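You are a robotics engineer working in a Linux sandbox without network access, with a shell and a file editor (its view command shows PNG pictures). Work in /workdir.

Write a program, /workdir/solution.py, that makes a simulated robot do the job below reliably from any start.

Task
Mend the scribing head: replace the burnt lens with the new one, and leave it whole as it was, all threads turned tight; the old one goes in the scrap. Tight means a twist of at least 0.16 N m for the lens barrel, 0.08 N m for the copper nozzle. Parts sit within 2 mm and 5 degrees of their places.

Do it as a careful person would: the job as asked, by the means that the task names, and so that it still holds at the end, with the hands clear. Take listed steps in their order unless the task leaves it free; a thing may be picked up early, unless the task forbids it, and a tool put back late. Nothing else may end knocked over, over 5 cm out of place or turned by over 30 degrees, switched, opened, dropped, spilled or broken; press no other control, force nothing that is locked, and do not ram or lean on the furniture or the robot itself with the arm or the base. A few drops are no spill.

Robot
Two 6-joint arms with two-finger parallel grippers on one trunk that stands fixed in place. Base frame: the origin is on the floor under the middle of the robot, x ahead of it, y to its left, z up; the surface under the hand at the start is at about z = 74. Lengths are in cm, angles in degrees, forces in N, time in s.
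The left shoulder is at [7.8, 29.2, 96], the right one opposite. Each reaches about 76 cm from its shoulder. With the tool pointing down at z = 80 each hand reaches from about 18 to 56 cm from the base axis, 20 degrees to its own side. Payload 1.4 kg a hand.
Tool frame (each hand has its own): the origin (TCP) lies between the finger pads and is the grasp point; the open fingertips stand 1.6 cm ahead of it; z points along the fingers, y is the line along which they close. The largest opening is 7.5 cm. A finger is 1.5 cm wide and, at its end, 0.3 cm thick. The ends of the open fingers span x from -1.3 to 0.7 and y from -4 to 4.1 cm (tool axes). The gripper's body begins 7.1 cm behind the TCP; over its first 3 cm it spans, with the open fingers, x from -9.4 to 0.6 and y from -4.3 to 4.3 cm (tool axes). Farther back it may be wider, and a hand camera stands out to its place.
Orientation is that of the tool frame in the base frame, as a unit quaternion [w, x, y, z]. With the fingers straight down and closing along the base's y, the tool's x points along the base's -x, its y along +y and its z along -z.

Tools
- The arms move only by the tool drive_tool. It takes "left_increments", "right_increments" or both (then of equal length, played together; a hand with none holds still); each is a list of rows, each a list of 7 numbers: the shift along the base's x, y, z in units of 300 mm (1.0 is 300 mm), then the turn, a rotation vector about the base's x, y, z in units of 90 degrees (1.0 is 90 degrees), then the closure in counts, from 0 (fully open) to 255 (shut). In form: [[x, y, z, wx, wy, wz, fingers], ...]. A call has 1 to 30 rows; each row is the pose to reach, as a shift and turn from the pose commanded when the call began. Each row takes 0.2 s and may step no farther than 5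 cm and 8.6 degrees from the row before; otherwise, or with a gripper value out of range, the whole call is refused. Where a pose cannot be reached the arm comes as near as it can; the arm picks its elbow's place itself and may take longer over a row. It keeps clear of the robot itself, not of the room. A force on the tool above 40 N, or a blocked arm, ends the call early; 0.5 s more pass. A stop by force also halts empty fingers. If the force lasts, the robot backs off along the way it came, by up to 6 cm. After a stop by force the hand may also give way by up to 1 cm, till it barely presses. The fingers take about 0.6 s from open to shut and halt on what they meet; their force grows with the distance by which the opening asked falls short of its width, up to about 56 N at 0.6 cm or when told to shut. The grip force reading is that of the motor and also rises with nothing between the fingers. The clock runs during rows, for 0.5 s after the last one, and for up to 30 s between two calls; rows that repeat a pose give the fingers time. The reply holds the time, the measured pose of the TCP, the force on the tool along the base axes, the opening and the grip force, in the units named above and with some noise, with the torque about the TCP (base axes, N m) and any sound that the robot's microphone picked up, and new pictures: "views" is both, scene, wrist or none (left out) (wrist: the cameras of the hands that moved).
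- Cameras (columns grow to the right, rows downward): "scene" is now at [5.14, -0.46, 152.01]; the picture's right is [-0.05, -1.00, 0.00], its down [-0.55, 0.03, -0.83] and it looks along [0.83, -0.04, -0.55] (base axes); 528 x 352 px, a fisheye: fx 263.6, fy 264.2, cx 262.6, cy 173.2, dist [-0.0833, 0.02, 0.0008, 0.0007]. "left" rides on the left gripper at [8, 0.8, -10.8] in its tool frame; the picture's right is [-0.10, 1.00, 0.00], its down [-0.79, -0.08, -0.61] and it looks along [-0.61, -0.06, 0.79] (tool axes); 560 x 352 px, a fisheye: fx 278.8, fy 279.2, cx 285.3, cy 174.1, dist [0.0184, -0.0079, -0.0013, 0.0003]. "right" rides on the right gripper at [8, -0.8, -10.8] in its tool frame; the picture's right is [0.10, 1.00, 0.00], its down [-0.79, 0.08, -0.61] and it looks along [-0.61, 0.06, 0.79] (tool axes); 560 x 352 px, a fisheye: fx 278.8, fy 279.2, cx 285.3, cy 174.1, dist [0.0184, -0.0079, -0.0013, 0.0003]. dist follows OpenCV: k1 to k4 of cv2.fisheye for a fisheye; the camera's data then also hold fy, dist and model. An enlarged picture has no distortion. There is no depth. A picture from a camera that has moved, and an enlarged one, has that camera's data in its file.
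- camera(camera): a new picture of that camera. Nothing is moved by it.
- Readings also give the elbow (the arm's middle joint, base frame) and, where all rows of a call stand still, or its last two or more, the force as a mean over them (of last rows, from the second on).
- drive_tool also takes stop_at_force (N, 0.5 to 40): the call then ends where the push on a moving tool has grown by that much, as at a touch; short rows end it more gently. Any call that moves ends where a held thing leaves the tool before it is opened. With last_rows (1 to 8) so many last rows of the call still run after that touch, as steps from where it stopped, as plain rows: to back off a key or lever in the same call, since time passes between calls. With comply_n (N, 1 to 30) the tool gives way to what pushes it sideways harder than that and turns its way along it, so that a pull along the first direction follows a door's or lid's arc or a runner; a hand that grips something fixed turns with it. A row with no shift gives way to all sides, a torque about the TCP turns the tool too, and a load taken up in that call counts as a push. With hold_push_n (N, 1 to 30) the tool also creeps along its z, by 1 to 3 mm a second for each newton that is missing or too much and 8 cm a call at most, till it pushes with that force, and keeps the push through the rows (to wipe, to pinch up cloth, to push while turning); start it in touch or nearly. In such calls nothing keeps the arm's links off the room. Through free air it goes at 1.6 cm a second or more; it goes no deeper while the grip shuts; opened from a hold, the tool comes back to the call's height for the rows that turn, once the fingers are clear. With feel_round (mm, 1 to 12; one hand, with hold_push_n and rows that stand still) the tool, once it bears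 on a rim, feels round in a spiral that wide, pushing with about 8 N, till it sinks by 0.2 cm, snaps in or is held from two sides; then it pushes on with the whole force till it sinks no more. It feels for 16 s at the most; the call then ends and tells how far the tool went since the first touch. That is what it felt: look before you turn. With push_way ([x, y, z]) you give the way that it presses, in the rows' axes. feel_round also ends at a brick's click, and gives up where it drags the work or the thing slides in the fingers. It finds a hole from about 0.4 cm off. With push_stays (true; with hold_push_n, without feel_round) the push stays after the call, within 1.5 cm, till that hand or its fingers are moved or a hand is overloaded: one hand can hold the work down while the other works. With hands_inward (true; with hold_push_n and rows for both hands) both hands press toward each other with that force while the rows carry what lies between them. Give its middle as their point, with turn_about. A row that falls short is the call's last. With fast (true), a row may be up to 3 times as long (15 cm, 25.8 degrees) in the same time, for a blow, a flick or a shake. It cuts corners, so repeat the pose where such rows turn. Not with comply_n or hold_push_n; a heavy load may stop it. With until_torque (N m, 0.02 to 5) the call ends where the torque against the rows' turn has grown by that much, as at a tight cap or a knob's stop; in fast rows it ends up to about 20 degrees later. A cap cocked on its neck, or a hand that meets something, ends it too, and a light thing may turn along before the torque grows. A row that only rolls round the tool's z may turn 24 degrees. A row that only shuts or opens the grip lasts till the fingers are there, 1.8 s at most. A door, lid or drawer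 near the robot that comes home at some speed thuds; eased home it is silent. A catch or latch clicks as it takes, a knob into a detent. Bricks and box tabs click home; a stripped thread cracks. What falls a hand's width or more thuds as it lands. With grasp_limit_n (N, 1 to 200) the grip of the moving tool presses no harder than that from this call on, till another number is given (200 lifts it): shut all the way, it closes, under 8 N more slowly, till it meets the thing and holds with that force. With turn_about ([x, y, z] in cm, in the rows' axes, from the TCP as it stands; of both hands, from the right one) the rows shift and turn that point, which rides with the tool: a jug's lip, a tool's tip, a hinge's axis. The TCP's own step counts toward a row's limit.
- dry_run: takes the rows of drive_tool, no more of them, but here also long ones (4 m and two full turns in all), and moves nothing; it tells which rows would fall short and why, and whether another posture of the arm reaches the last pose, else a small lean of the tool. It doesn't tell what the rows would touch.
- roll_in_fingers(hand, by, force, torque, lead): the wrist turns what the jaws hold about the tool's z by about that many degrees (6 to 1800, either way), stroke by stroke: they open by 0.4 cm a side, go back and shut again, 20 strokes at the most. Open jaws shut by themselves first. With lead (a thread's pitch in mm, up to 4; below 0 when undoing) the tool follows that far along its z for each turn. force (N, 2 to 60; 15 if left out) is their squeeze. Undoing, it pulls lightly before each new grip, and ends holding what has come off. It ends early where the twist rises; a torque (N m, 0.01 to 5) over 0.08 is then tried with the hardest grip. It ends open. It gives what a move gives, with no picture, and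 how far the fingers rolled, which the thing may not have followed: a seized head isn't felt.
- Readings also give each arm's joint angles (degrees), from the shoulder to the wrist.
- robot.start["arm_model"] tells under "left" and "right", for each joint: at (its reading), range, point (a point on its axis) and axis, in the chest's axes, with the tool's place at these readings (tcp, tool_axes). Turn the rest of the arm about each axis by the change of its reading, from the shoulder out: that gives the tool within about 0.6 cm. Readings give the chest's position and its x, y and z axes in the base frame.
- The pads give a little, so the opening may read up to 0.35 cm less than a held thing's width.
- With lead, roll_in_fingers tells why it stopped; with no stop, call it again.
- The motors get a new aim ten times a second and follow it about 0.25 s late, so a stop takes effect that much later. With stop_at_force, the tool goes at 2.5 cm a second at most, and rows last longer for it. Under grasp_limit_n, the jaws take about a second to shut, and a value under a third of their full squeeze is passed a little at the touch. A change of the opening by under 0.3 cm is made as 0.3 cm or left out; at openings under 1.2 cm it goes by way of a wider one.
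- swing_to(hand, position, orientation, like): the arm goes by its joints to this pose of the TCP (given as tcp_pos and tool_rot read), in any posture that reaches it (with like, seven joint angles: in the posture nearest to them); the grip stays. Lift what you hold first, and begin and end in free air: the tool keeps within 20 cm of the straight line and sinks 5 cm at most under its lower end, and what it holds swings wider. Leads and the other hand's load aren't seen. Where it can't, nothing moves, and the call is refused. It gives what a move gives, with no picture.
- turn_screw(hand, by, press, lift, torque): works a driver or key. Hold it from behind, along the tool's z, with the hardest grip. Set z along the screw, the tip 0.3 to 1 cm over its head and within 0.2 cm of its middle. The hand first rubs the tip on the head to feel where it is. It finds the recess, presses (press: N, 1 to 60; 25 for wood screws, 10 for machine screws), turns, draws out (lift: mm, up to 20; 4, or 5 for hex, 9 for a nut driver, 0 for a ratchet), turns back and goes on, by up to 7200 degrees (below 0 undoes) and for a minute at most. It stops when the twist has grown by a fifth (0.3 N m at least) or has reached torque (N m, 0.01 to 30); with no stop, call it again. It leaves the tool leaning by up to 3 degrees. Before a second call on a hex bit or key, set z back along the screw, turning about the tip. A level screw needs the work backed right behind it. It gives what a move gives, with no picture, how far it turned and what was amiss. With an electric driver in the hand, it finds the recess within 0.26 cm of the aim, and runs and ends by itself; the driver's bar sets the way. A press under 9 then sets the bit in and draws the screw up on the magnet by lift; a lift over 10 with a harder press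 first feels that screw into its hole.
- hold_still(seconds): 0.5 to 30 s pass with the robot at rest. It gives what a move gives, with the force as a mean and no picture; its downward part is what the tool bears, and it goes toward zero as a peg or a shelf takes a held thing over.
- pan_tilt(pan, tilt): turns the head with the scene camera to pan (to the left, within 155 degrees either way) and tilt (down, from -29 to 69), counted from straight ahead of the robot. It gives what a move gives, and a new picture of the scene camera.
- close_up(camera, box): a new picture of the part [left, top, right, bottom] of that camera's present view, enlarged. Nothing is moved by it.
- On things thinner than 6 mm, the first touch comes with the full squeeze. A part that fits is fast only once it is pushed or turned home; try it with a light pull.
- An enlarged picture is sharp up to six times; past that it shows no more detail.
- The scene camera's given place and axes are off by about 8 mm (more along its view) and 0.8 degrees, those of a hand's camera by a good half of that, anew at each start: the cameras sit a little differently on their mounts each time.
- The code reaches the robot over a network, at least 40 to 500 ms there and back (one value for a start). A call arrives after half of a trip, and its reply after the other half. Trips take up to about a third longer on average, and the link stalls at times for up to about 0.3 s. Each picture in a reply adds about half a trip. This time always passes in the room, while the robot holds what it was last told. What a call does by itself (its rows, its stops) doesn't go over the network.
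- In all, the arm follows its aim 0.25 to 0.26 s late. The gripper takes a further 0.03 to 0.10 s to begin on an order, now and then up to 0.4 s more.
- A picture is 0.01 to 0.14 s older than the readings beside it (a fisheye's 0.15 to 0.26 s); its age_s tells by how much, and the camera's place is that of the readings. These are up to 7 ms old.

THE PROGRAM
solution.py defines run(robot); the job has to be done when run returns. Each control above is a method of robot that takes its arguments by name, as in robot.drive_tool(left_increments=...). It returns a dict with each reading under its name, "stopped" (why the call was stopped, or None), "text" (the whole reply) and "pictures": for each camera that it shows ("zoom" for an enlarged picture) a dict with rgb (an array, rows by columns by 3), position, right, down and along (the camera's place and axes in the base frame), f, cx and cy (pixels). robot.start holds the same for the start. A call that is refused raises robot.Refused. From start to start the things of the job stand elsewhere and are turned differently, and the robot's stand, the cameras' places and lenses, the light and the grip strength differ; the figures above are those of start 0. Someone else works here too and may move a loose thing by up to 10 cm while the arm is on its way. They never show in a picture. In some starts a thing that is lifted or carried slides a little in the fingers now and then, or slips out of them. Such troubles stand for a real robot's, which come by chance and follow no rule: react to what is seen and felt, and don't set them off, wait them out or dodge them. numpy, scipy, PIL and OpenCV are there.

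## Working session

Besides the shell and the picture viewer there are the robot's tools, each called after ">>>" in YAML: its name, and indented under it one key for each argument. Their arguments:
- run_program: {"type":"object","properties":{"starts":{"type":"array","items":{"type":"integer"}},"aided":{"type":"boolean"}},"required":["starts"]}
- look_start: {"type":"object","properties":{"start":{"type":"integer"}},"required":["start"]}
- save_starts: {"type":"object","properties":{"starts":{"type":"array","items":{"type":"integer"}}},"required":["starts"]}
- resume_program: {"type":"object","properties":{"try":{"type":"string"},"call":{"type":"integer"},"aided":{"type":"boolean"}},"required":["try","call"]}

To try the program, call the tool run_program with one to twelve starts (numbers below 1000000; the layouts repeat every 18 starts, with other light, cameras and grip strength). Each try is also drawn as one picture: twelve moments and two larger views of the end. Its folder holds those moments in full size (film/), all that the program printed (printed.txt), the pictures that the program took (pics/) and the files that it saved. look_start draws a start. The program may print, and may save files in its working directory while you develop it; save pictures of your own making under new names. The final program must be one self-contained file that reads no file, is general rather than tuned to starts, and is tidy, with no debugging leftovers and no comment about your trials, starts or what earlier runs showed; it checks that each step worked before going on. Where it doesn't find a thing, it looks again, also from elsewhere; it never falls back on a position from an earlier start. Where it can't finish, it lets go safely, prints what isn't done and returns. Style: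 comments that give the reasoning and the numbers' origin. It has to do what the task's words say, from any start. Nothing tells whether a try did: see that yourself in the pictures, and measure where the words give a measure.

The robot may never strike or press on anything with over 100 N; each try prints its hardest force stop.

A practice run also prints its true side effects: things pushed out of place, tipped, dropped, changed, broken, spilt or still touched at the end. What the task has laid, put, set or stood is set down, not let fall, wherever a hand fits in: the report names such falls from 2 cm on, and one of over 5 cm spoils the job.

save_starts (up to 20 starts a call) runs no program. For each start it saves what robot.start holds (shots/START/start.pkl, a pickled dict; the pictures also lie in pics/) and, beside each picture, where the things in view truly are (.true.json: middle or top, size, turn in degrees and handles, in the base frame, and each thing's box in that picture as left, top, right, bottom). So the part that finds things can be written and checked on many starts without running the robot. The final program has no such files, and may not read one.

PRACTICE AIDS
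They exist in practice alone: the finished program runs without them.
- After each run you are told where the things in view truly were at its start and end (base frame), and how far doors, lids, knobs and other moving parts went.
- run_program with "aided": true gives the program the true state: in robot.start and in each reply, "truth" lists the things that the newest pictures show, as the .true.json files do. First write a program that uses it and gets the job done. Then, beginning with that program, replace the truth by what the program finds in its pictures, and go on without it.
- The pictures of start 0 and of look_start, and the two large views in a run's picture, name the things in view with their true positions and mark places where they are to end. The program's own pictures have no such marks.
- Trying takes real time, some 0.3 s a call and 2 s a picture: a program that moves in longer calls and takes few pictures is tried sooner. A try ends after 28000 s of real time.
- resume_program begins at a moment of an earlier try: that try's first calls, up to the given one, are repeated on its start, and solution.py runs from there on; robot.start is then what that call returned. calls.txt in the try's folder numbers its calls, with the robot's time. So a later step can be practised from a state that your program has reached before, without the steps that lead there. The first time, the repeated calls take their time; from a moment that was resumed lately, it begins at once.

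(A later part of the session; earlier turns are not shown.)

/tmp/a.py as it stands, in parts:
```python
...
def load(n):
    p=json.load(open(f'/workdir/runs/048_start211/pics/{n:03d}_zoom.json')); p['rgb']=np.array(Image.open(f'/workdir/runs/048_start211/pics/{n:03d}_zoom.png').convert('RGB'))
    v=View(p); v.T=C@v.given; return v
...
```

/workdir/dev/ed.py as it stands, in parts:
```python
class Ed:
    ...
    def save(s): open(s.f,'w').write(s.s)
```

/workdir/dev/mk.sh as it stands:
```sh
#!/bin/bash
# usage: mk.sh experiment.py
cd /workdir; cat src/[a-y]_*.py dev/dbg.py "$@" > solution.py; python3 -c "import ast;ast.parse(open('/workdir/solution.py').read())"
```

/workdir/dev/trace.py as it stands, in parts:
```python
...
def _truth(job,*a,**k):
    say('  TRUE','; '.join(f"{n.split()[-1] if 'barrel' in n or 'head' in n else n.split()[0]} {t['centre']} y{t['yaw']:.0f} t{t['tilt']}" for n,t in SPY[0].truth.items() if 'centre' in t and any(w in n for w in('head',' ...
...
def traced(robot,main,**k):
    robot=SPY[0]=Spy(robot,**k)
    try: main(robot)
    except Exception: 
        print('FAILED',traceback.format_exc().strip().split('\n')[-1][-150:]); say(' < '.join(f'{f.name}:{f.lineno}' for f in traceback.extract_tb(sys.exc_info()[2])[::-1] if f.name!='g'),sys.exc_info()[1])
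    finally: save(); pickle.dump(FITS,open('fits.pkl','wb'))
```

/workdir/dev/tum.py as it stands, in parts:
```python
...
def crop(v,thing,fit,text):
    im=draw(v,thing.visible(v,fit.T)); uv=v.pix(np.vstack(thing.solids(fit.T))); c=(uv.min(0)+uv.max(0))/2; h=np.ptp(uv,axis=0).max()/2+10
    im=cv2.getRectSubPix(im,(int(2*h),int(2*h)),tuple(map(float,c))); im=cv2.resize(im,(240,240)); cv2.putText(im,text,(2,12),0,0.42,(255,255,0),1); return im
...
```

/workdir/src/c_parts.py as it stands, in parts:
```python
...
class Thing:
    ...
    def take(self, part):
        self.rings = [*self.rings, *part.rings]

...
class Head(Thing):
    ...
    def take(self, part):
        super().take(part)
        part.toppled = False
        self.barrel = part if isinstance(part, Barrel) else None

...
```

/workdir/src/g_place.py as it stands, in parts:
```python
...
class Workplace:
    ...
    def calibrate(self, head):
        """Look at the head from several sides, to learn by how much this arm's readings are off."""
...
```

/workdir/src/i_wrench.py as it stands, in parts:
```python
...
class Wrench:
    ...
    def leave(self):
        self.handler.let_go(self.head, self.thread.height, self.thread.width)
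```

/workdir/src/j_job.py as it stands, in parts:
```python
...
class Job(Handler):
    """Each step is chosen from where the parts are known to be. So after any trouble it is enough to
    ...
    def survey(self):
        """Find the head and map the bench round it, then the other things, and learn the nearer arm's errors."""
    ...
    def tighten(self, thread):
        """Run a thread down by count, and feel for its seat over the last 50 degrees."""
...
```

```bash
cd /workdir; cat runs/055_start220/dbg.txt | tail -n 3; grep -n "start\[" src/*.py dev/dbg.py; sed -n 1,60p dev/dbg.py
```

```text
   0  __init__:951 < __init__:1353 < __init__:2064 < main:2374 < traced:2368 'left'
src/d_arm.py:43:        model, chest = start["arm_model"][side], pose(start["chest position"], np.array(start["chest axes"]).T)
src/d_arm.py:56:        self.mount = inv(self.read) @ View(start["pictures"][side]).given    # the camera as the robot places it
src/d_arm.py:265:        wide = View(self.robot.start["pictures"][self.side])
src/f_plan.py:87:                level = min(start[2, 3], goal[2, 3]) + rise
# ---- development only
import pickle, time
np.set_printoptions(suppress=True, linewidth=200, precision=2)
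LOG=[]
class Spy:
    def __init__(s, robot, run=None, upto=0):
        import glob
        s._old=pickle.load(open(glob.glob(f'/workdir/runs/{run:03d}_*/log.pkl')[0],'rb'))[:upto+1] if run else []
        s._r=robot; s.start=s._old[0][2] if run else robot.start; s.Refused=robot.Refused; s.last=s.start; s.truth={}
        s._note('start',{},s.start)
    def _note(s,n,k,r):
        LOG.append((n,k,r)); s.last=r
        for t in r.get('truth',[]) or []: s.truth[t['name']]=t
    def __getattr__(s,n):
        f=getattr(s._r,n)
        def call(**k):
            if len(LOG)<len(s._old):
                assert s._old[len(LOG)][0]==n,(len(LOG),n,s._old[len(LOG)][0])
                r=s._old[len(LOG)][2]
            else: r=f(**k)
            s._note(n,k,r); return r
        return call
def save(): pickle.dump(LOG,open('log.pkl','wb'))
def show(arm,tag=''):
    r=arm.reply
    extra=[l for l in r['text'].split('\n') if l and not l.startswith(('left','right','chest','head pan','clock'))]
    print(f"[{len(LOG)-1}] {tag} t {r['clock']} T {arm.T[:3,3]} hd {heading_of(arm.T):.1f} lag {gap(arm.read,arm.command)} F {arm.force} M {arm.moment} open {arm.opening} g {r[arm.side+'_grip_force']} stop {r['stopped']} {extra or ''}")
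def tr(robot,*names):
    for k,t in robot.truth.items():
        if any(n in k for n in names) and 'centre' in t: print('     TRUE',k,t['centre'],t['size'],'yaw',t['yaw'],'tilt',t['tilt'],t['foot_top_z'])
```

>>> save_starts:
  starts: [220]

```text
shots/220: start.pkl, pics/000_scene.true.json, pics/000_right.true.json, pics/000_left.true.json
```

```bash
cd /workdir; sed -n 34,135p src/d_arm.py
```

```text
    the head improves. All poses that go in and out are true ones by that model."""

    # Doubt about each joint's reading: a fixed offset, a drift over 60 degrees of travel, and the sag
    # under the arm's weight (degrees per N m); then about the camera's turn on its mount.
    DOUBT = np.r_[0.7, 2.0, 2.5, 2.5, 2.0, 3.5, [0.4] * 6, 0.01, 0.15, 0.3, 1.0, 1.0, 0.01, [0.45] * 3]

    def __init__(self, robot, side):
        self.robot, self.side = robot, side
        start = robot.start
        model, chest = start["arm_model"][side], pose(start["chest position"], np.array(start["chest axes"]).T)
        self.zero = np.array(model["at"])[JOINTS]
        self.limits = np.array(model["range"])[JOINTS]
        self.points = apply(chest, np.array(model["point"])[JOINTS])
        self.axes = unit(np.array(model["axis"])[JOINTS] @ chest[:3, :3].T)
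        self.tool = chest @ pose(model["tcp"], Rotation.from_matrix(np.array(model["tool_axes"]).T).as_matrix())
        self.shoulder = self.points[0]
        self.errors = np.zeros(len(self.DOUBT))
        self.sightings = []
        self.take(start)
        self.command = self.read
        self.closure = 0
        self.load = None
        self.mount = inv(self.read) @ View(start["pictures"][side]).given    # the camera as the robot places it
        self.mount_error = np.zeros(3)

    # -- kinematics

    def chain(self, angles):
        """For rows of joint angles: the tool's poses, and each joint's point and axis."""
        angles = np.atleast_2d(angles)
        R, t = np.tile(np.eye(3), (len(angles), 1, 1)), np.zeros((len(angles), 3))
        points, axes = [], []
        for point, axis, angle in zip(self.points, self.axes, (angles - self.zero).T):
            points.append(R @ point + t)
            axes.append(R @ axis)
            R = R @ rot(angle[:, None] * axis)
            t = points[-1] - R @ point
        return pose(t, R) @ self.tool, np.stack(points, 1), np.stack(axes, 1)

    def misreading(self, angles, errors):
        """True minus read joint angles."""
        T, points, axes = self.chain(angles)
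        # Rough link masses (kg) suffice: the sag per N m is fitted.
        links = [(1.4, points[:, 1:3].mean(1)), (1.0, points[:, 2:4].mean(1)), (0.45, points[:, 3:5].mean(1)),
                 (0.4, points[:, 5]), (0.7, (T @ [-4, 0, -8, 1])[:, :3])]
        weight = np.stack([sum(mass * 0.098 * (np.cross(UP, centre - points[:, j]) * axes[:, j]).sum(1)
                               for mass, centre in links[max(0, j - 1):]) for j in range(6)], 1)
        usual = np.array([0, 30, 90, 60, 90, 0]), np.array([0, 8, 5, 0, 0, 0])     # a working posture, its torques
        return errors[:6] + errors[6:12] * (angles - usual[0]) / 60 + errors[12:18] * (weight - usual[1])

    def correction(self, angles, errors):
        """What takes a read pose to the true one."""
        angles = np.atleast_2d(angles)
        return self.chain(angles + self.misreading(angles, errors))[0] @ np.linalg.inv(self.chain(angles)[0])

    def solve(self, poses):
        """The joint readings at which the tool truly has these poses, and their room to the joints' ends."""
        poses = np.array(poses).reshape(-1, 4, 4)
        way = poses[:, :3, 3] - 16 * poses[:, :3, 2] - 4 * poses[:, :3, 0] - self.shoulder      # to the wrist
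        bearing = np.degrees(np.arctan2(way[:, 1], way[:, 0]))
        angles = np.tile([0.0, 30, 80, 60, 90, 0], (len(poses), 1))
        heading = np.degrees(np.arctan2(-poses[:, 0, 1], poses[:, 1, 1]))
        angles[:, [0, 5]] = np.c_[bearing, wrap(bearing - heading)] * self.axes[0, 2]       # the arms mirror each other
        for _ in range(14):
            T, points, axes = self.chain(angles)
            # A radian of turn counts as much as 20 cm of way.
            turn = np.radians(rotvec(poses[:, :3, :3] @ T[:, :3, :3].transpose(0, 2, 1)))
            miss = np.c_[poses[:, :3, 3] - T[:, :3, 3], 20 * turn]
            J = np.concatenate([np.cross(axes, T[:, None, :3, 3] - points), 20 * axes], 2)
            step = np.degrees(np.linalg.solve(J @ J.transpose(0, 2, 1) + 0.5 * np.eye(6), J @ miss[..., None])[..., 0])
            angles = angles + step * np.minimum(1, 25 / np.maximum(np.abs(step).max(1, keepdims=True), 1e-9))
        angles = angles - self.misreading(angles - self.misreading(angles, self.errors), self.errors)
        # The elbow is kept 12 degrees short of straight, where the arm would lose a direction.
        ends = self.limits + np.outer([0, 0, 1, 0, 0, 0], [22, 0])
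        room = np.minimum(angles - ends[:, 0], ends[:, 1] - angles).min(1)
        return angles, np.where(np.linalg.norm(miss, axis=1) < 0.02, room, -90)

    # -- readings

    def take(self, reply):
        side = self.side
        w, x, y, z = reply[side + "_tool_rot"]
        self.read = pose(reply[side + "_tcp_pos"], Rotation.from_quat([x, y, z, w]).as_matrix())
        self.angles = np.array(reply[side + "_joint angles"])[JOINTS]
        self.opening = reply[side + "_opening"]
        self.force = np.array(reply.get(side + "_mean force", reply[side + "_contact_force"]))
        self.moment = np.array(reply[side + "_moment"])
        self.reply = reply

    @property
    def T(self):
        return self.correction(self.angles, self.errors)[0] @ self.read

    @property
    def aim(self):
        """Where the hand is told to be."""
        return self.correction(self.angles, self.errors)[0] @ self.command

    @property
    def lag(self):
        return gap(self.read, self.command)
```

```bash
cd /workdir; cat > dev/r9.py <<'E'
def run(robot):
    def main(robot):
        now=robot.start
        robot.start=pickle.load(open('/workdir/shots/220/start.pkl','rb'))
        job=Job(robot); job.head.rings=list(job.WHOLE)
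        for arm in job.arms:
            arm.take(now); arm.command=arm.read
        job.missing=lambda:[]
        job.survey(); job.calibrate(job.head)
        _truth(job)
        job.head.thread.torque=0.35
        job.tighten(job.head.thread)
        job.leave()
    traced(robot,main)
E
dev/mk.sh dev/trace.py dev/r9.py
```

```text
(no output)
```

>>> resume_program:
  try: "054_start220"
  call: 250
  aided: true

```text
start 220: the program ran to its end; ended at 483 s after 37 calls; force stops 0; side effects: none; picture: runs/057_start220/film.png
truly, at the start (base frame, cm): scribing head middle [26.5, -18.7, 76.6], turned -86.0 degrees; lens middle [42.3, -16.5, 74.9], turned -119.0 degrees; lens barrel middle [26.5, -18.7, 82.7], turned -86.0 degrees; copper nozzle middle [26.5, -18.7, 87.5], turned -86.0 degrees; scrap top [34.1, 7.9, 74.4], turned 85.0 degrees; red hose plug middle [30.3, 36.8, 74.7], turned -180.0 degrees; yellow hose plug middle [34.5, 38.3, 74.7], turned -180.0 degrees; green hose plug middle [26.1, 38.3, 74.7], turned -180.0 degrees; white hose plug middle [38.7, 36.8, 74.7], turned -180.0 degrees; blue hose plug middle [42.9, 38.3, 74.7], turned -180.0 degrees; lens coaster middle [38.5, -26.0, 74.3], turned -90.0 degrees; scrap tray middle [34.1, 7.9, 75.1], turned -95.0 degrees; leaflet middle [55.8, -13.0, 88.3], turned -91.0 degrees
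truly, at the end (base frame, cm): scribing head middle [26.7, -18.6, 76.6], turned -85.0 degrees; lens barrel middle [26.7, -18.6, 82.7], turned -62.0 degrees; copper nozzle middle [26.7, -18.6, 87.5], turned -62.0 degrees; burnt lens middle [34.0, 7.9, 75.3], turned -74.0 degrees; scrap top [34.1, 7.9, 74.4], turned 85.0 degrees; green hose plug middle [26.1, 38.3, 74.7], turned -180.0 degrees; red hose plug middle [30.3, 36.8, 74.7], turned -180.0 degrees; yellow hose plug middle [34.5, 38.3, 74.7], turned -180.0 degrees; white hose plug middle [38.7, 36.8, 74.7], turned -180.0 degrees; blue hose plug middle [42.9, 38.3, 74.7], turned -180.0 degrees; lens coaster middle [38.5, -26.0, 74.3], turned -90.0 degrees; leaflet middle [55.8, -13.0, 88.3], turned -91.0 degrees; scrap tray middle [34.1, 7.9, 75.1], turned -95.0 degrees
```

```bash
cd /workdir; cat src/*.py > solution.py; cmp solution.py solution_v7.py && echo clean restored; grep -n -A40 "tighten" runs/057_start220/dbg.txt | cut -c1-200 | head -50; grep TRUE runs/057_start220/dbg.txt
```

```text
clean restored
17:  13  tighten barrel t None
18-  14   route 23 to [ 28.42 -21.02  92.36] hd 132 lean 15 clear 2.1
19-  16   fit head 0.97 d [ 0.07  0.01  0.16  0.34  0.19 -0.4 ] at [ 26.76 -19.07  74.16]
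20-  18   fit head 0.99 d [-0.13  0.18 -0.1   0.11  0.1   0.32] at [ 26.62 -18.89  74.06]
21-  20   squeeze (56, 4.64) True 4.52
22-  21   lag [-0.07 -0.03  0.55 -0.21  0.04  0.19] F [ 0.36 -1.43 22.89] M 0.12 hd 132.0 z 83.62
23-  22   lag [-0.14 -0.04  0.54 -0.22  0.29  0.23] F [-1.04 -1.81 23.41] M 0.06 hd 132.1 z 83.54
24-  23   lag [-0.13 -0.01  0.54 -0.28  0.29  1.35] F [-1.1 -3.  22.3] M 0.12 hd 132.0 z 83.54
25-  24   lag [-0.1  -0.02  0.59 -0.22  0.1   2.27] F [-0.8 -2.4 23.2] M 0.36 hd 131.8 z 83.59
26-  25   lag [-0.1  -0.02  0.59 -0.22  0.1   2.27] F [-0.97 -2.58 22.91] M 0.32 hd 131.8 z 83.59
27-  26   lag [-0.16 -0.07  0.56 -0.1   0.02  3.15] F [ 1.5 -1.4 24.5] M 0.6 hd 131.5 z 83.56
28-  27   lag [-0.16 -0.07  0.56 -0.12  0.03  3.04] F [ 0.77 -1.33 24.3 ] M 0.58 hd 131.4 z 83.56
29-  28   twist True undone -3
30-  31   fit head 1.00 d [ 0.12 -0.15 -0.01 -0.39 -0.63 -0.14] at [ 26.75 -19.04  74.04]
31-  32   release: undone -3 dragged 0 k 30.0
32-  34    TRUE head [26.7, -18.6, 76.6] y-85 t0; barrel [26.7, -18.6, 82.7] y-62 t0; burnt [34.0, 7.9, 75.3] y-74 t0
33-  34  leave  t 476.3
34-  36   route 11 to [ 28.54 -38.22 101.  ] hd -20 lean 0 clear 1.0
35-  37    TRUE head [26.7, -18.6, 76.6] y-85 t0; barrel [26.7, -18.6, 82.7] y-62 t0; burnt [34.0, 7.9, 75.3] y-74 t0
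   4    TRUE head [26.7, -18.6, 76.6] y-85 t0; barrel [26.7, -18.6, 82.7] y-61 t0; burnt [34.0, 7.9, 75.3] y-74 t0
  13    TRUE head [26.7, -18.6, 76.6] y-85 t0; barrel [26.7, -18.6, 82.7] y-61 t0; burnt [34.0, 7.9, 75.3] y-74 t0
  34    TRUE head [26.7, -18.6, 76.6] y-85 t0; barrel [26.7, -18.6, 82.7] y-62 t0; burnt [34.0, 7.9, 75.3] y-74 t0
  37    TRUE head [26.7, -18.6, 76.6] y-85 t0; barrel [26.7, -18.6, 82.7] y-62 t0; burnt [34.0, 7.9, 75.3] y-74 t0
```

```bash
cd /workdir; python3 - <<'E'
from PIL import Image, ImageDraw
import glob
ims=[]
for s in range(212,224):
    im=Image.open(f'runs/054_start{s}/film.png').convert('RGB')
    w,h=im.size
    c=im.crop((970,400,1270,600)).crop((40,40,270,160)).resize((460,240),Image.LANCZOS)
    ImageDraw.Draw(c).text((4,4),str(s),fill=(255,255,0)); ims.append(c)
M=Image.new('RGB',(460*3,240*4))
for i,c in enumerate(ims): M.paste(c,(460*(i%3),240*(i//3)))
M.save('ends054.png')
E
ls runs/054_start212/film
```

```text
00_0s.png
01_27s.png
02_53s.png
03_69s.png
04_92s.png
05_117s.png
06_148s.png
07_189s.png
08_235s.png
09_279s.png
10_346s.png
11_416s.png
```

View /workdir/ends054.png

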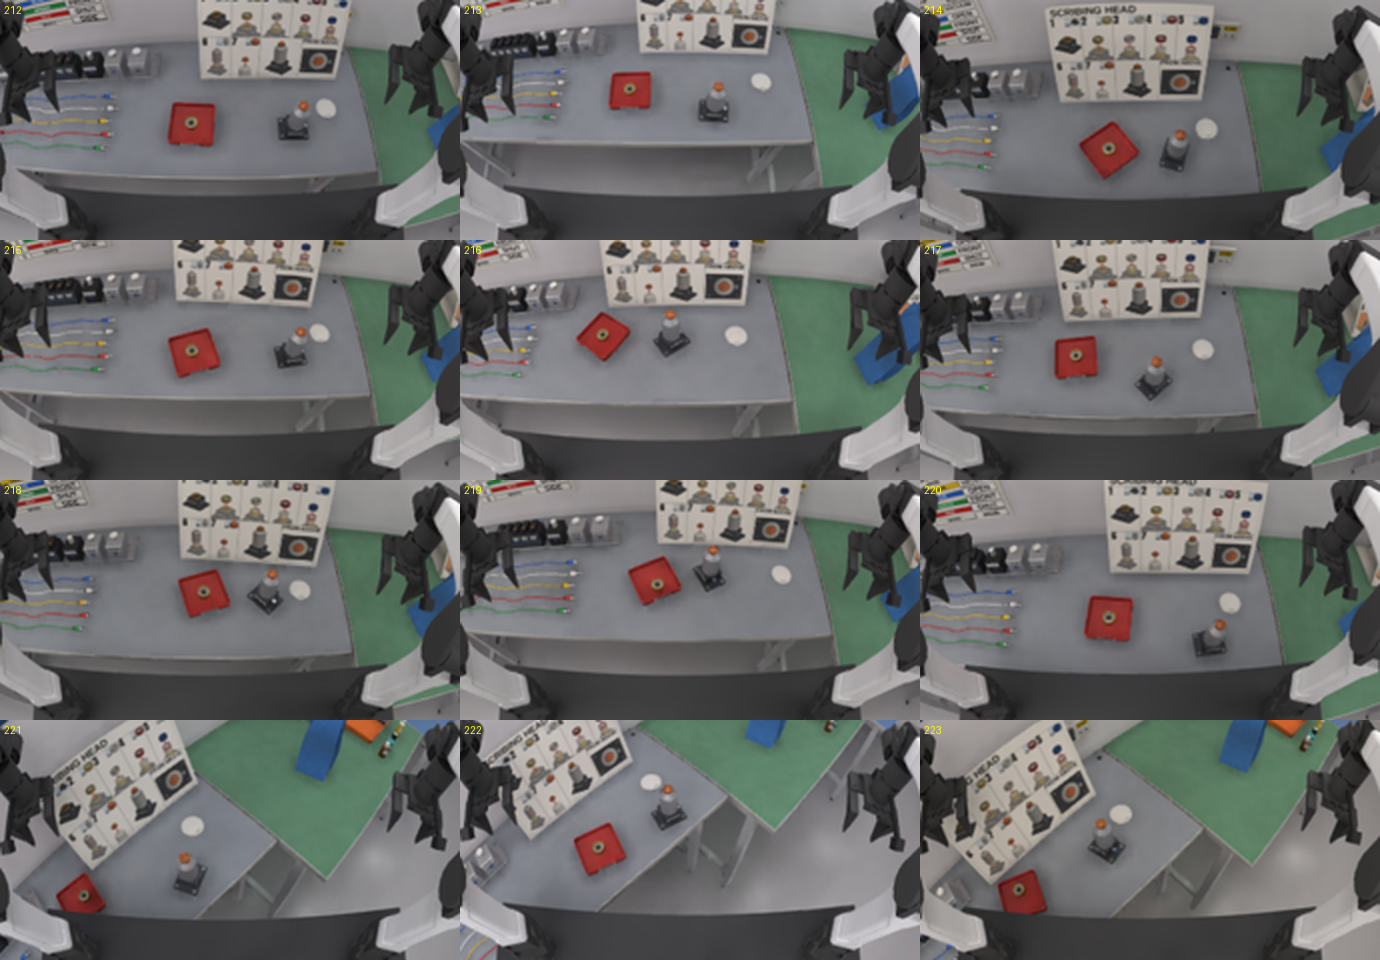

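>>> run_program:
  starts: [224,225,226,227,228,229,230,231,232,233,234,235]
  aided: false

```text
start 224: the program ran to its end; ended at 560 s after 264 calls; force stops 0; side effects: none; picture: runs/058_start224/film.png
truly, at the start (base frame, cm): scribing head middle [48.2, -7.2, 76.6], turned -90.0 degrees; lens middle [61.4, -13.5, 74.9], turned -154.0 degrees; lens barrel middle [48.2, -7.2, 82.7], turned -90.0 degrees; copper nozzle middle [48.2, -7.2, 87.5], turned -90.0 degrees; scrap top [56.3, 9.1, 74.4], turned 83.0 degrees; green hose plug middle [46.1, 33.3, 74.7], turned -180.0 degrees; scrap tray middle [56.3, 9.1, 75.1], turned -97.0 degrees; red hose plug middle [50.3, 31.8, 74.7], turned -180.0 degrees; lens coaster middle [58.5, -31.0, 74.3], turned -90.0 degrees; yellow hose plug middle [54.5, 33.3, 74.7], turned -180.0 degrees
truly, at the end (base frame, cm): scribing head middle [48.5, -7.2, 76.6], turned -89.0 degrees; lens barrel middle [48.5, -7.2, 82.7], turned -28.0 degrees; copper nozzle middle [48.5, -7.2, 87.5], turned -28.0 degrees; burnt lens middle [54.5, 7.8, 75.3], turned -71.0 degrees; scrap top [56.3, 9.1, 74.4], turned 83.0 degrees; green hose plug middle [46.1, 33.3, 74.7], turned -180.0 degrees; red hose plug middle [50.3, 31.8, 74.7], turned -180.0 degrees; yellow hose plug middle [54.5, 33.3, 74.7], turned -180.0 degrees; lens coaster middle [58.5, -31.0, 74.3], turned -90.0 degrees; white hose plug middle [58.7, 31.8, 74.7], turned -180.0 degrees; blue hose plug middle [62.9, 33.3, 74.7], turned -180.0 degrees
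The head is mended.

start 225: the program ran to its end; ended at 292 s after 179 calls; force stops 2, the hardest at 44 N; side effects: none; picture: runs/058_start225/film.png
truly, at the start (base frame, cm): scribing head middle [48.9, -9.5, 76.6], turned -61.0 degrees; lens middle [68.4, -8.0, 74.9], turned 19.0 degrees; lens barrel middle [48.9, -9.5, 82.7], turned -61.0 degrees; copper nozzle middle [48.9, -9.5, 87.5], turned -61.0 degrees; scrap top [39.1, 5.8, 74.4], turned 104.0 degrees; scrap tray middle [39.1, 5.8, 75.1], turned -76.0 degrees; red hose plug middle [20.2, 22.7, 74.7], turned -135.0 degrees; green hose plug middle [16.2, 20.8, 74.7], turned -135.0 degrees; yellow hose plug middle [22.1, 26.7, 74.7], turned -135.0 degrees; white hose plug middle [26.2, 28.6, 74.7], turned -135.0 degrees; blue hose plug middle [28.1, 32.7, 74.7], turned -135.0 degrees
truly, at the end (base frame, cm): scribing head middle [49.6, -10.3, 76.6], turned -53.0 degrees; lens middle [30.3, 18.2, 74.9], turned 161.0 degrees; spacer ring middle [26.8, 6.0, 76.3], turned -1.0 degrees; cover window middle [26.8, 6.0, 77.7], turned -1.0 degrees; gas ring middle [26.8, 6.0, 79.1], turned -1.0 degrees; lens barrel middle [58.9, -25.4, 78.4], turned -16.0 degrees; copper nozzle middle [58.9, -25.4, 83.2], turned -16.0 degrees; burnt lens middle [26.8, 6.0, 74.9], turned -1.0 degrees; scrap top [39.1, 5.8, 74.4], turned 104.0 degrees; blue hose plug middle [28.1, 32.7, 74.7], turned -135.0 degrees; white hose plug middle [26.2, 28.6, 74.7], turned -135.0 degrees; yellow hose plug middle [22.1, 26.7, 74.7], turned -135.0 degrees; red hose plug middle [20.2, 22.7, 74.7], turned -135.0 degrees; green hose plug middle [16.2, 20.8, 74.7], turned -135.0 degrees; scrap tray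 middle [39.1, 5.8, 75.1], turned -76.0 degrees
Trouble: the new lens won't go on to its seat.
Trouble: the arm was stopped on its way.
Trouble: the arm was stopped on its way.
Not finished: the new lens is not in the head; the head is not whole; the threads are not tight; the burnt lens has not been seen in the scrap.

start 226: the program ran to its end; ended at 524 s after 277 calls; force stops 0; side effects: none; picture: runs/058_start226/film.png
truly, at the start (base frame, cm): scribing head middle [36.2, -5.1, 76.6], turned -114.0 degrees; lens middle [23.3, -7.0, 74.9], turned 128.0 degrees; lens barrel middle [36.2, -5.1, 82.7], turned -114.0 degrees; copper nozzle middle [36.2, -5.1, 87.5], turned -114.0 degrees; scrap top [37.0, 13.3, 74.4], turned 74.0 degrees; lens coaster middle [38.5, -16.0, 74.3], turned -90.0 degrees; scrap tray middle [37.0, 13.3, 75.1], turned -106.0 degrees; leaflet middle [54.4, -5.1, 88.3], turned -88.0 degrees
truly, at the end (base frame, cm): scribing head middle [36.2, -4.9, 76.6], turned -117.0 degrees; lens middle [36.2, -4.9, 79.7], turned 112.0 degrees; lens barrel middle [36.2, -4.9, 82.7], turned -46.0 degrees; copper nozzle middle [36.2, -4.9, 87.5], turned -46.0 degrees; burnt lens middle [37.1, 13.1, 75.3], turned -107.0 degrees; scrap top [37.0, 13.3, 74.4], turned 74.0 degrees; red hose plug middle [30.3, 46.8, 74.7], turned -180.0 degrees; green hose plug middle [26.1, 48.3, 74.7], turned -180.0 degrees; yellow hose plug middle [34.5, 48.3, 74.7], turned -180.0 degrees; white hose plug middle [38.7, 46.8, 74.7], turned -180.0 degrees; blue hose plug middle [42.9, 48.3, 74.7], turned -180.0 degrees; lens coaster middle [38.5, -16.0, 74.3], turned -90.0 degrees; scrap tray middle [37.0, 13.3, 75.1], turned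 -106.0 degrees; leaflet middle [54.4, -5.1, 88.3], turned -88.0 degrees
The head is mended.

start 227: the program ran to its end; ended at 492 s after 266 calls; force stops 0; side effects: none; picture: runs/058_start227/film.png
truly, at the start (base frame, cm): scribing head middle [40.3, -14.6, 76.6], turned -162.0 degrees; lens middle [40.3, -40.8, 74.9], turned 4.0 degrees; lens barrel middle [40.3, -14.6, 82.7], turned -162.0 degrees; copper nozzle middle [40.3, -14.6, 87.5], turned -162.0 degrees; scrap top [36.3, 4.5, 74.4], turned 85.0 degrees; scrap tray middle [36.3, 4.5, 75.1], turned -95.0 degrees; lens coaster middle [38.5, -36.0, 74.3], turned -90.0 degrees; leaflet middle [56.5, -14.3, 88.3], turned -89.0 degrees; red hose plug middle [30.3, 26.8, 74.7], turned -180.0 degrees; green hose plug middle [26.1, 28.3, 74.7], turned -180.0 degrees; yellow hose plug middle [34.5, 28.3, 74.7], turned -180.0 degrees; white hose plug middle [38.7, 26.8, 74.7], turned -180.0 degrees; blue hose plug middle [42.9, 28.3, 74.7], turned -180.0 degrees
truly, at the end (base frame, cm): scribing head middle [40.4, -14.7, 76.6], turned -164.0 degrees; lens middle [40.4, -14.7, 79.7], turned 42.0 degrees; lens barrel middle [40.4, -14.7, 82.7], turned -97.0 degrees; copper nozzle middle [40.4, -14.7, 87.5], turned -97.0 degrees; burnt lens middle [36.3, 4.5, 75.3], turned -147.0 degrees; scrap top [36.3, 4.5, 74.4], turned 85.0 degrees; green hose plug middle [26.1, 28.3, 74.7], turned -180.0 degrees; red hose plug middle [30.3, 26.8, 74.7], turned -180.0 degrees; yellow hose plug middle [34.5, 28.3, 74.7], turned -180.0 degrees; lens coaster middle [38.5, -36.0, 74.3], turned -90.0 degrees; white hose plug middle [38.7, 26.8, 74.7], turned -180.0 degrees; blue hose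 plug middle [42.9, 28.3, 74.7], turned -180.0 degrees; leaflet middle [56.5, -14.3, 88.3], turned -89.0 degrees; scrap tray middle [36.3, 4.5, 75.1], turned -95.0 degrees
The head is mended.

start 228: the program ran to its end; ended at 432 s after 263 calls; force stops 0; side effects: none; picture: runs/058_start228/film.png
truly, at the start (base frame, cm): scribing head middle [45.1, -10.0, 76.6], turned -49.0 degrees; lens middle [53.4, 10.2, 74.9], turned 139.0 degrees; lens barrel middle [45.1, -10.0, 82.7], turned -49.0 degrees; copper nozzle middle [45.1, -10.0, 87.5], turned -49.0 degrees; scrap top [41.2, 12.0, 74.4], turned 95.0 degrees; scrap tray middle [41.2, 12.0, 75.1], turned -85.0 degrees; leaflet middle [65.9, -0.9, 88.3], turned -91.0 degrees; lens coaster middle [48.5, -21.0, 74.3], turned -90.0 degrees
truly, at the end (base frame, cm): scribing head middle [45.3, -9.7, 76.6], turned -48.0 degrees; lens middle [45.3, -9.7, 79.7], turned 125.0 degrees; lens barrel middle [45.3, -9.7, 82.7], turned 14.0 degrees; copper nozzle middle [45.3, -9.7, 87.5], turned 14.0 degrees; burnt lens middle [41.2, 11.9, 75.3], turned -24.0 degrees; scrap top [41.2, 12.0, 74.4], turned 95.0 degrees; green hose plug middle [36.1, 43.3, 74.7], turned -180.0 degrees; red hose plug middle [40.3, 41.8, 74.7], turned -180.0 degrees; yellow hose plug middle [44.5, 43.3, 74.7], turned -180.0 degrees; white hose plug middle [48.7, 41.8, 74.7], turned -180.0 degrees; blue hose plug middle [52.9, 43.3, 74.7], turned -180.0 degrees; lens coaster middle [48.5, -21.0, 74.3], turned -90.0 degrees; scrap tray middle [41.2, 12.0, 75.1], turned -85.0 degrees
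The head is mended.

start 229: the program ran to its end; ended at 400 s after 253 calls; force stops 0; side effects: none; picture: runs/058_start229/film.png
truly, at the start (base frame, cm): scribing head middle [38.0, 7.0, 76.6], turned -39.0 degrees; lens middle [24.9, 1.4, 74.9], turned -162.0 degrees; lens barrel middle [38.0, 7.0, 82.7], turned -39.0 degrees; copper nozzle middle [38.0, 7.0, 87.5], turned -39.0 degrees; scrap top [39.4, 24.2, 74.4], turned 85.0 degrees; scrap tray middle [39.4, 24.2, 75.1], turned -95.0 degrees; lens coaster middle [38.5, -16.0, 74.3], turned -90.0 degrees; leaflet middle [56.2, -0.8, 88.3], turned -92.0 degrees; red hose plug middle [30.3, 46.8, 74.7], turned -180.0 degrees; white hose plug middle [38.7, 46.8, 74.7], turned -180.0 degrees; yellow hose plug middle [34.5, 48.3, 74.7], turned -180.0 degrees; green hose plug middle [26.1, 48.3, 74.7], turned -180.0 degrees; blue hose plug middle [42.9, 48.3, 74.7], turned -180.0 degrees
truly, at the end (base frame, cm): scribing head middle [38.2, 7.0, 76.6], turned -38.0 degrees; lens middle [38.2, 7.0, 79.7], turned -152.0 degrees; lens barrel middle [38.2, 7.0, 82.7], turned 44.0 degrees; copper nozzle middle [38.2, 7.0, 87.5], turned 44.0 degrees; burnt lens middle [39.8, 24.3, 75.3], turned 14.0 degrees; scrap top [39.4, 24.2, 74.4], turned 85.0 degrees; red hose plug middle [30.3, 46.8, 74.7], turned -180.0 degrees; green hose plug middle [26.1, 48.3, 74.7], turned -180.0 degrees; yellow hose plug middle [34.5, 48.3, 74.7], turned -180.0 degrees; white hose plug middle [38.7, 46.8, 74.7], turned -180.0 degrees; blue hose plug middle [42.9, 48.3, 74.7], turned -180.0 degrees; scrap tray middle [39.4, 24.2, 75.1], turned -95.0 degrees; lens coaster middle [38.5, -16.0,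 74.3], turned -90.0 degrees
The head is mended.

start 230: the program ran to its end; ended at 511 s after 269 calls; force stops 0; side effects: none; picture: runs/058_start230/film.png
truly, at the start (base frame, cm): scribing head middle [36.8, -19.8, 76.6], turned -87.0 degrees; lens middle [48.7, -11.0, 74.9], turned 36.0 degrees; lens barrel middle [36.8, -19.8, 82.7], turned -87.0 degrees; copper nozzle middle [36.8, -19.8, 87.5], turned -87.0 degrees; scrap top [38.4, 7.7, 74.4], turned 87.0 degrees; green hose plug middle [31.1, 33.3, 74.7], turned -180.0 degrees; red hose plug middle [35.3, 31.8, 74.7], turned -180.0 degrees; yellow hose plug middle [39.5, 33.3, 74.7], turned -180.0 degrees; white hose plug middle [43.7, 31.8, 74.7], turned -180.0 degrees; lens coaster middle [43.5, -31.0, 74.3], turned -90.0 degrees; blue hose plug middle [47.9, 33.3, 74.7], turned -180.0 degrees; scrap tray middle [38.4, 7.7, 75.1], turned -93.0 degrees; leaflet middle [61.1, -15.1, 88.3], turned -89.0 degrees
truly, at the end (base frame, cm): scribing head middle [37.9, -19.9, 76.6], turned -97.0 degrees; lens middle [37.9, -19.9, 79.7], turned 25.0 degrees; lens barrel middle [37.9, -19.9, 82.7], turned -36.0 degrees; copper nozzle middle [37.9, -19.9, 87.5], turned -36.0 degrees; burnt lens middle [38.3, 8.1, 75.3], turned -47.0 degrees; scrap top [38.4, 7.7, 74.4], turned 87.0 degrees; green hose plug middle [31.1, 33.3, 74.7], turned -180.0 degrees; red hose plug middle [35.3, 31.8, 74.7], turned -180.0 degrees; yellow hose plug middle [39.5, 33.3, 74.7], turned -180.0 degrees; white hose plug middle [43.7, 31.8, 74.7], turned -180.0 degrees; lens coaster middle [43.5, -31.0, 74.3], turned -90.0 degrees; blue hose plug middle [47.9, 33.3, 74.7], turned -180.0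 degrees; scrap tray middle [38.4, 7.7, 75.1], turned -93.0 degrees; leaflet middle [61.1, -15.1, 88.3], turned -89.0 degrees
The head is mended.

start 231: the program ran to its end; ended at 523 s after 301 calls; force stops 0; side effects: none; picture: runs/058_start231/film.png
truly, at the start (base frame, cm): scribing head middle [43.0, -10.2, 76.6], turned -94.0 degrees; lens middle [51.0, -4.2, 74.9], turned 161.0 degrees; lens barrel middle [43.0, -10.2, 82.7], turned -94.0 degrees; copper nozzle middle [43.0, -10.2, 87.5], turned -94.0 degrees; scrap top [49.7, 13.8, 74.4], turned 91.0 degrees; scrap tray middle [49.7, 13.8, 75.1], turned -89.0 degrees; lens coaster middle [53.5, -26.0, 74.3], turned -90.0 degrees; green hose plug middle [41.1, 38.3, 74.7], turned -180.0 degrees; red hose plug middle [45.3, 36.8, 74.7], turned -180.0 degrees
truly, at the end (base frame, cm): scribing head middle [43.1, -10.2, 76.6], turned -96.0 degrees; lens middle [43.1, -10.3, 79.7], turned 173.0 degrees; lens barrel middle [43.1, -10.2, 82.7], turned -19.0 degrees; copper nozzle middle [43.1, -10.2, 87.5], turned -19.0 degrees; burnt lens middle [49.9, 14.2, 75.3], turned -75.0 degrees; scrap top [49.7, 13.8, 74.4], turned 91.0 degrees; green hose plug middle [41.1, 38.3, 74.7], turned -180.0 degrees; red hose plug middle [45.3, 36.8, 74.7], turned -180.0 degrees; yellow hose plug middle [49.5, 38.3, 74.7], turned -180.0 degrees; white hose plug middle [53.7, 36.8, 74.7], turned -180.0 degrees; lens coaster middle [53.5, -26.0, 74.3], turned -90.0 degrees; blue hose plug middle [57.9, 38.3, 74.7], turned -180.0 degrees; scrap tray middle [49.7, 13.8, 75.1], turned -89.0 degrees
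The head is mended.

start 232: the program ran to its end; ended at 427 s after 255 calls; force stops 0; side effects: none; picture: runs/058_start232/film.png
truly, at the start (base frame, cm): scribing head middle [31.0, -11.5, 76.6], turned -19.0 degrees; lens middle [30.7, -22.6, 74.9], turned -145.0 degrees; lens barrel middle [31.0, -11.5, 82.7], turned -19.0 degrees; copper nozzle middle [31.0, -11.5, 87.5], turned -19.0 degrees; scrap top [32.3, 6.4, 74.4], turned -143.0 degrees; scrap tray middle [32.3, 6.4, 75.1], turned 37.0 degrees; lens coaster middle [38.5, -21.0, 74.3], turned -90.0 degrees; leaflet middle [55.0, 0.6, 88.3], turned -89.0 degrees
truly, at the end (base frame, cm): scribing head middle [31.0, -11.3, 76.6], turned -19.0 degrees; lens middle [31.0, -11.2, 79.7], turned -152.0 degrees; lens barrel middle [31.0, -11.3, 82.7], turned 61.0 degrees; copper nozzle middle [31.0, -11.3, 87.5], turned 61.0 degrees; burnt lens middle [32.4, 6.2, 75.3], turned 7.0 degrees; scrap top [32.3, 6.4, 74.4], turned -143.0 degrees; red hose plug middle [30.3, 41.8, 74.7], turned -180.0 degrees; green hose plug middle [26.1, 43.3, 74.7], turned -180.0 degrees; yellow hose plug middle [34.5, 43.3, 74.7], turned -180.0 degrees; white hose plug middle [38.7, 41.8, 74.7], turned -180.0 degrees; blue hose plug middle [42.9, 43.3, 74.7], turned -180.0 degrees; lens coaster middle [38.5, -21.0, 74.3], turned -90.0 degrees; scrap tray middle [32.3, 6.4, 75.1], turned 37.0 degrees
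The head is mended.

start 233: the program ran to its end; ended at 444 s after 255 calls; force stops 0; side effects: none; picture: runs/058_start233/film.png
truly, at the start (base frame, cm): scribing head middle [40.4, -20.9, 76.6], turned -79.0 degrees; lens middle [47.5, -5.4, 74.9], turned -73.0 degrees; lens barrel middle [40.4, -20.9, 82.7], turned -79.0 degrees; copper nozzle middle [40.4, -20.9, 87.5], turned -79.0 degrees; scrap top [41.4, 6.1, 74.4], turned 107.0 degrees; green hose plug middle [36.1, 33.3, 74.7], turned -180.0 degrees; red hose plug middle [40.3, 31.8, 74.7], turned -180.0 degrees; yellow hose plug middle [44.5, 33.3, 74.7], turned -180.0 degrees; lens coaster middle [48.5, -31.0, 74.3], turned -90.0 degrees; white hose plug middle [48.7, 31.8, 74.7], turned -180.0 degrees; blue hose plug middle [52.9, 33.3, 74.7], turned -180.0 degrees; scrap tray middle [41.4, 6.1, 75.1], turned -73.0 degrees; leaflet middle [66.2, -9.1, 88.3], turned -92.0 degrees
truly, at the end (base frame, cm): scribing head middle [40.6, -20.8, 76.6], turned -80.0 degrees; lens middle [40.6, -20.9, 79.7], turned -90.0 degrees; lens barrel middle [40.6, -20.8, 82.7], turned -11.0 degrees; copper nozzle middle [40.6, -20.8, 87.5], turned -11.0 degrees; burnt lens middle [41.7, 6.1, 75.3], turned -48.0 degrees; scrap top [41.4, 6.1, 74.4], turned 107.0 degrees; green hose plug middle [36.1, 33.3, 74.7], turned -180.0 degrees; red hose plug middle [40.3, 31.8, 74.7], turned -180.0 degrees; yellow hose plug middle [44.5, 33.3, 74.7], turned -180.0 degrees; lens coaster middle [48.5, -31.0, 74.3], turned -90.0 degrees; white hose plug middle [48.7, 31.8, 74.7], turned -180.0 degrees; blue hose plug middle [52.9, 33.3, 74.7], turned -180.0 degrees; scrap tray middle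 [41.4, 6.1, 75.1], turned -73.0 degrees
The head is mended.

start 234: the program ran to its end; ended at 516 s after 263 calls; force stops 0; side effects: none; picture: runs/058_start234/film.png
truly, at the start (base frame, cm): scribing head middle [46.8, 2.8, 76.6], turned -51.0 degrees; lens middle [47.2, -7.5, 74.9], turned -57.0 degrees; lens barrel middle [46.8, 2.8, 82.7], turned -51.0 degrees; copper nozzle middle [46.8, 2.8, 87.5], turned -51.0 degrees; scrap top [48.6, 22.3, 74.4], turned 54.0 degrees; scrap tray middle [48.6, 22.3, 75.1], turned -126.0 degrees; lens coaster middle [48.5, -16.0, 74.3], turned -90.0 degrees; red hose plug middle [40.3, 46.8, 74.7], turned -180.0 degrees; green hose plug middle [36.1, 48.3, 74.7], turned -180.0 degrees; leaflet middle [67.0, 1.0, 88.3], turned -90.0 degrees; yellow hose plug middle [44.5, 48.3, 74.7], turned -180.0 degrees
truly, at the end (base frame, cm): scribing head middle [46.9, 2.7, 76.6], turned -51.0 degrees; lens middle [46.9, 2.7, 79.7], turned -34.0 degrees; lens barrel middle [46.9, 2.7, 82.7], turned 14.0 degrees; copper nozzle middle [46.9, 2.7, 87.5], turned 14.0 degrees; burnt lens middle [48.9, 22.3, 75.3], turned -24.0 degrees; scrap top [48.6, 22.3, 74.4], turned 54.0 degrees; green hose plug middle [36.1, 48.3, 74.7], turned -180.0 degrees; red hose plug middle [40.3, 46.8, 74.7], turned -180.0 degrees; yellow hose plug middle [44.5, 48.3, 74.7], turned -180.0 degrees; white hose plug middle [48.7, 46.8, 74.7], turned -180.0 degrees; scrap tray middle [48.6, 22.3, 75.1], turned -126.0 degrees; blue hose plug middle [52.9, 48.3, 74.7], turned -180.0 degrees; lens coaster middle [48.5, -16.0, 74.3], turned -90.0 degrees
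The head is mended.

start 235: the program ran to its end; ended at 427 s after 262 calls; force stops 0; side effects: none; picture: runs/058_start235/film.png
truly, at the start (base frame, cm): scribing head middle [33.2, -6.2, 76.6], turned -47.0 degrees; lens middle [50.5, -28.8, 74.9], turned 18.0 degrees; lens barrel middle [33.2, -6.2, 82.7], turned -47.0 degrees; copper nozzle middle [33.2, -6.2, 87.5], turned -47.0 degrees; scrap top [40.7, 15.5, 74.4], turned 96.0 degrees; lens coaster middle [43.5, -21.0, 74.3], turned -90.0 degrees; scrap tray middle [40.7, 15.5, 75.1], turned -84.0 degrees; leaflet middle [61.4, -0.3, 88.3], turned -88.0 degrees; red hose plug middle [35.3, 41.8, 74.7], turned -180.0 degrees; green hose plug middle [31.1, 43.3, 74.7], turned -180.0 degrees
truly, at the end (base frame, cm): scribing head middle [33.3, -6.1, 76.6], turned -49.0 degrees; lens middle [33.3, -6.2, 79.7], turned 58.0 degrees; lens barrel middle [33.3, -6.1, 82.7], turned 27.0 degrees; copper nozzle middle [33.3, -6.1, 87.5], turned 27.0 degrees; burnt lens middle [40.9, 15.5, 75.3], turned -37.0 degrees; scrap top [40.7, 15.6, 74.4], turned 96.0 degrees; green hose plug middle [31.1, 43.3, 74.7], turned -180.0 degrees; red hose plug middle [35.3, 41.8, 74.7], turned -180.0 degrees; yellow hose plug middle [39.5, 43.3, 74.7], turned -180.0 degrees; white hose plug middle [43.7, 41.8, 74.7], turned -180.0 degrees; blue hose plug middle [47.9, 43.3, 74.7], turned -180.0 degrees; lens coaster middle [43.5, -21.0, 74.3], turned -90.0 degrees; scrap tray middle [40.7, 15.6, 75.1], turned -84.0 degrees
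The head is mended.
```

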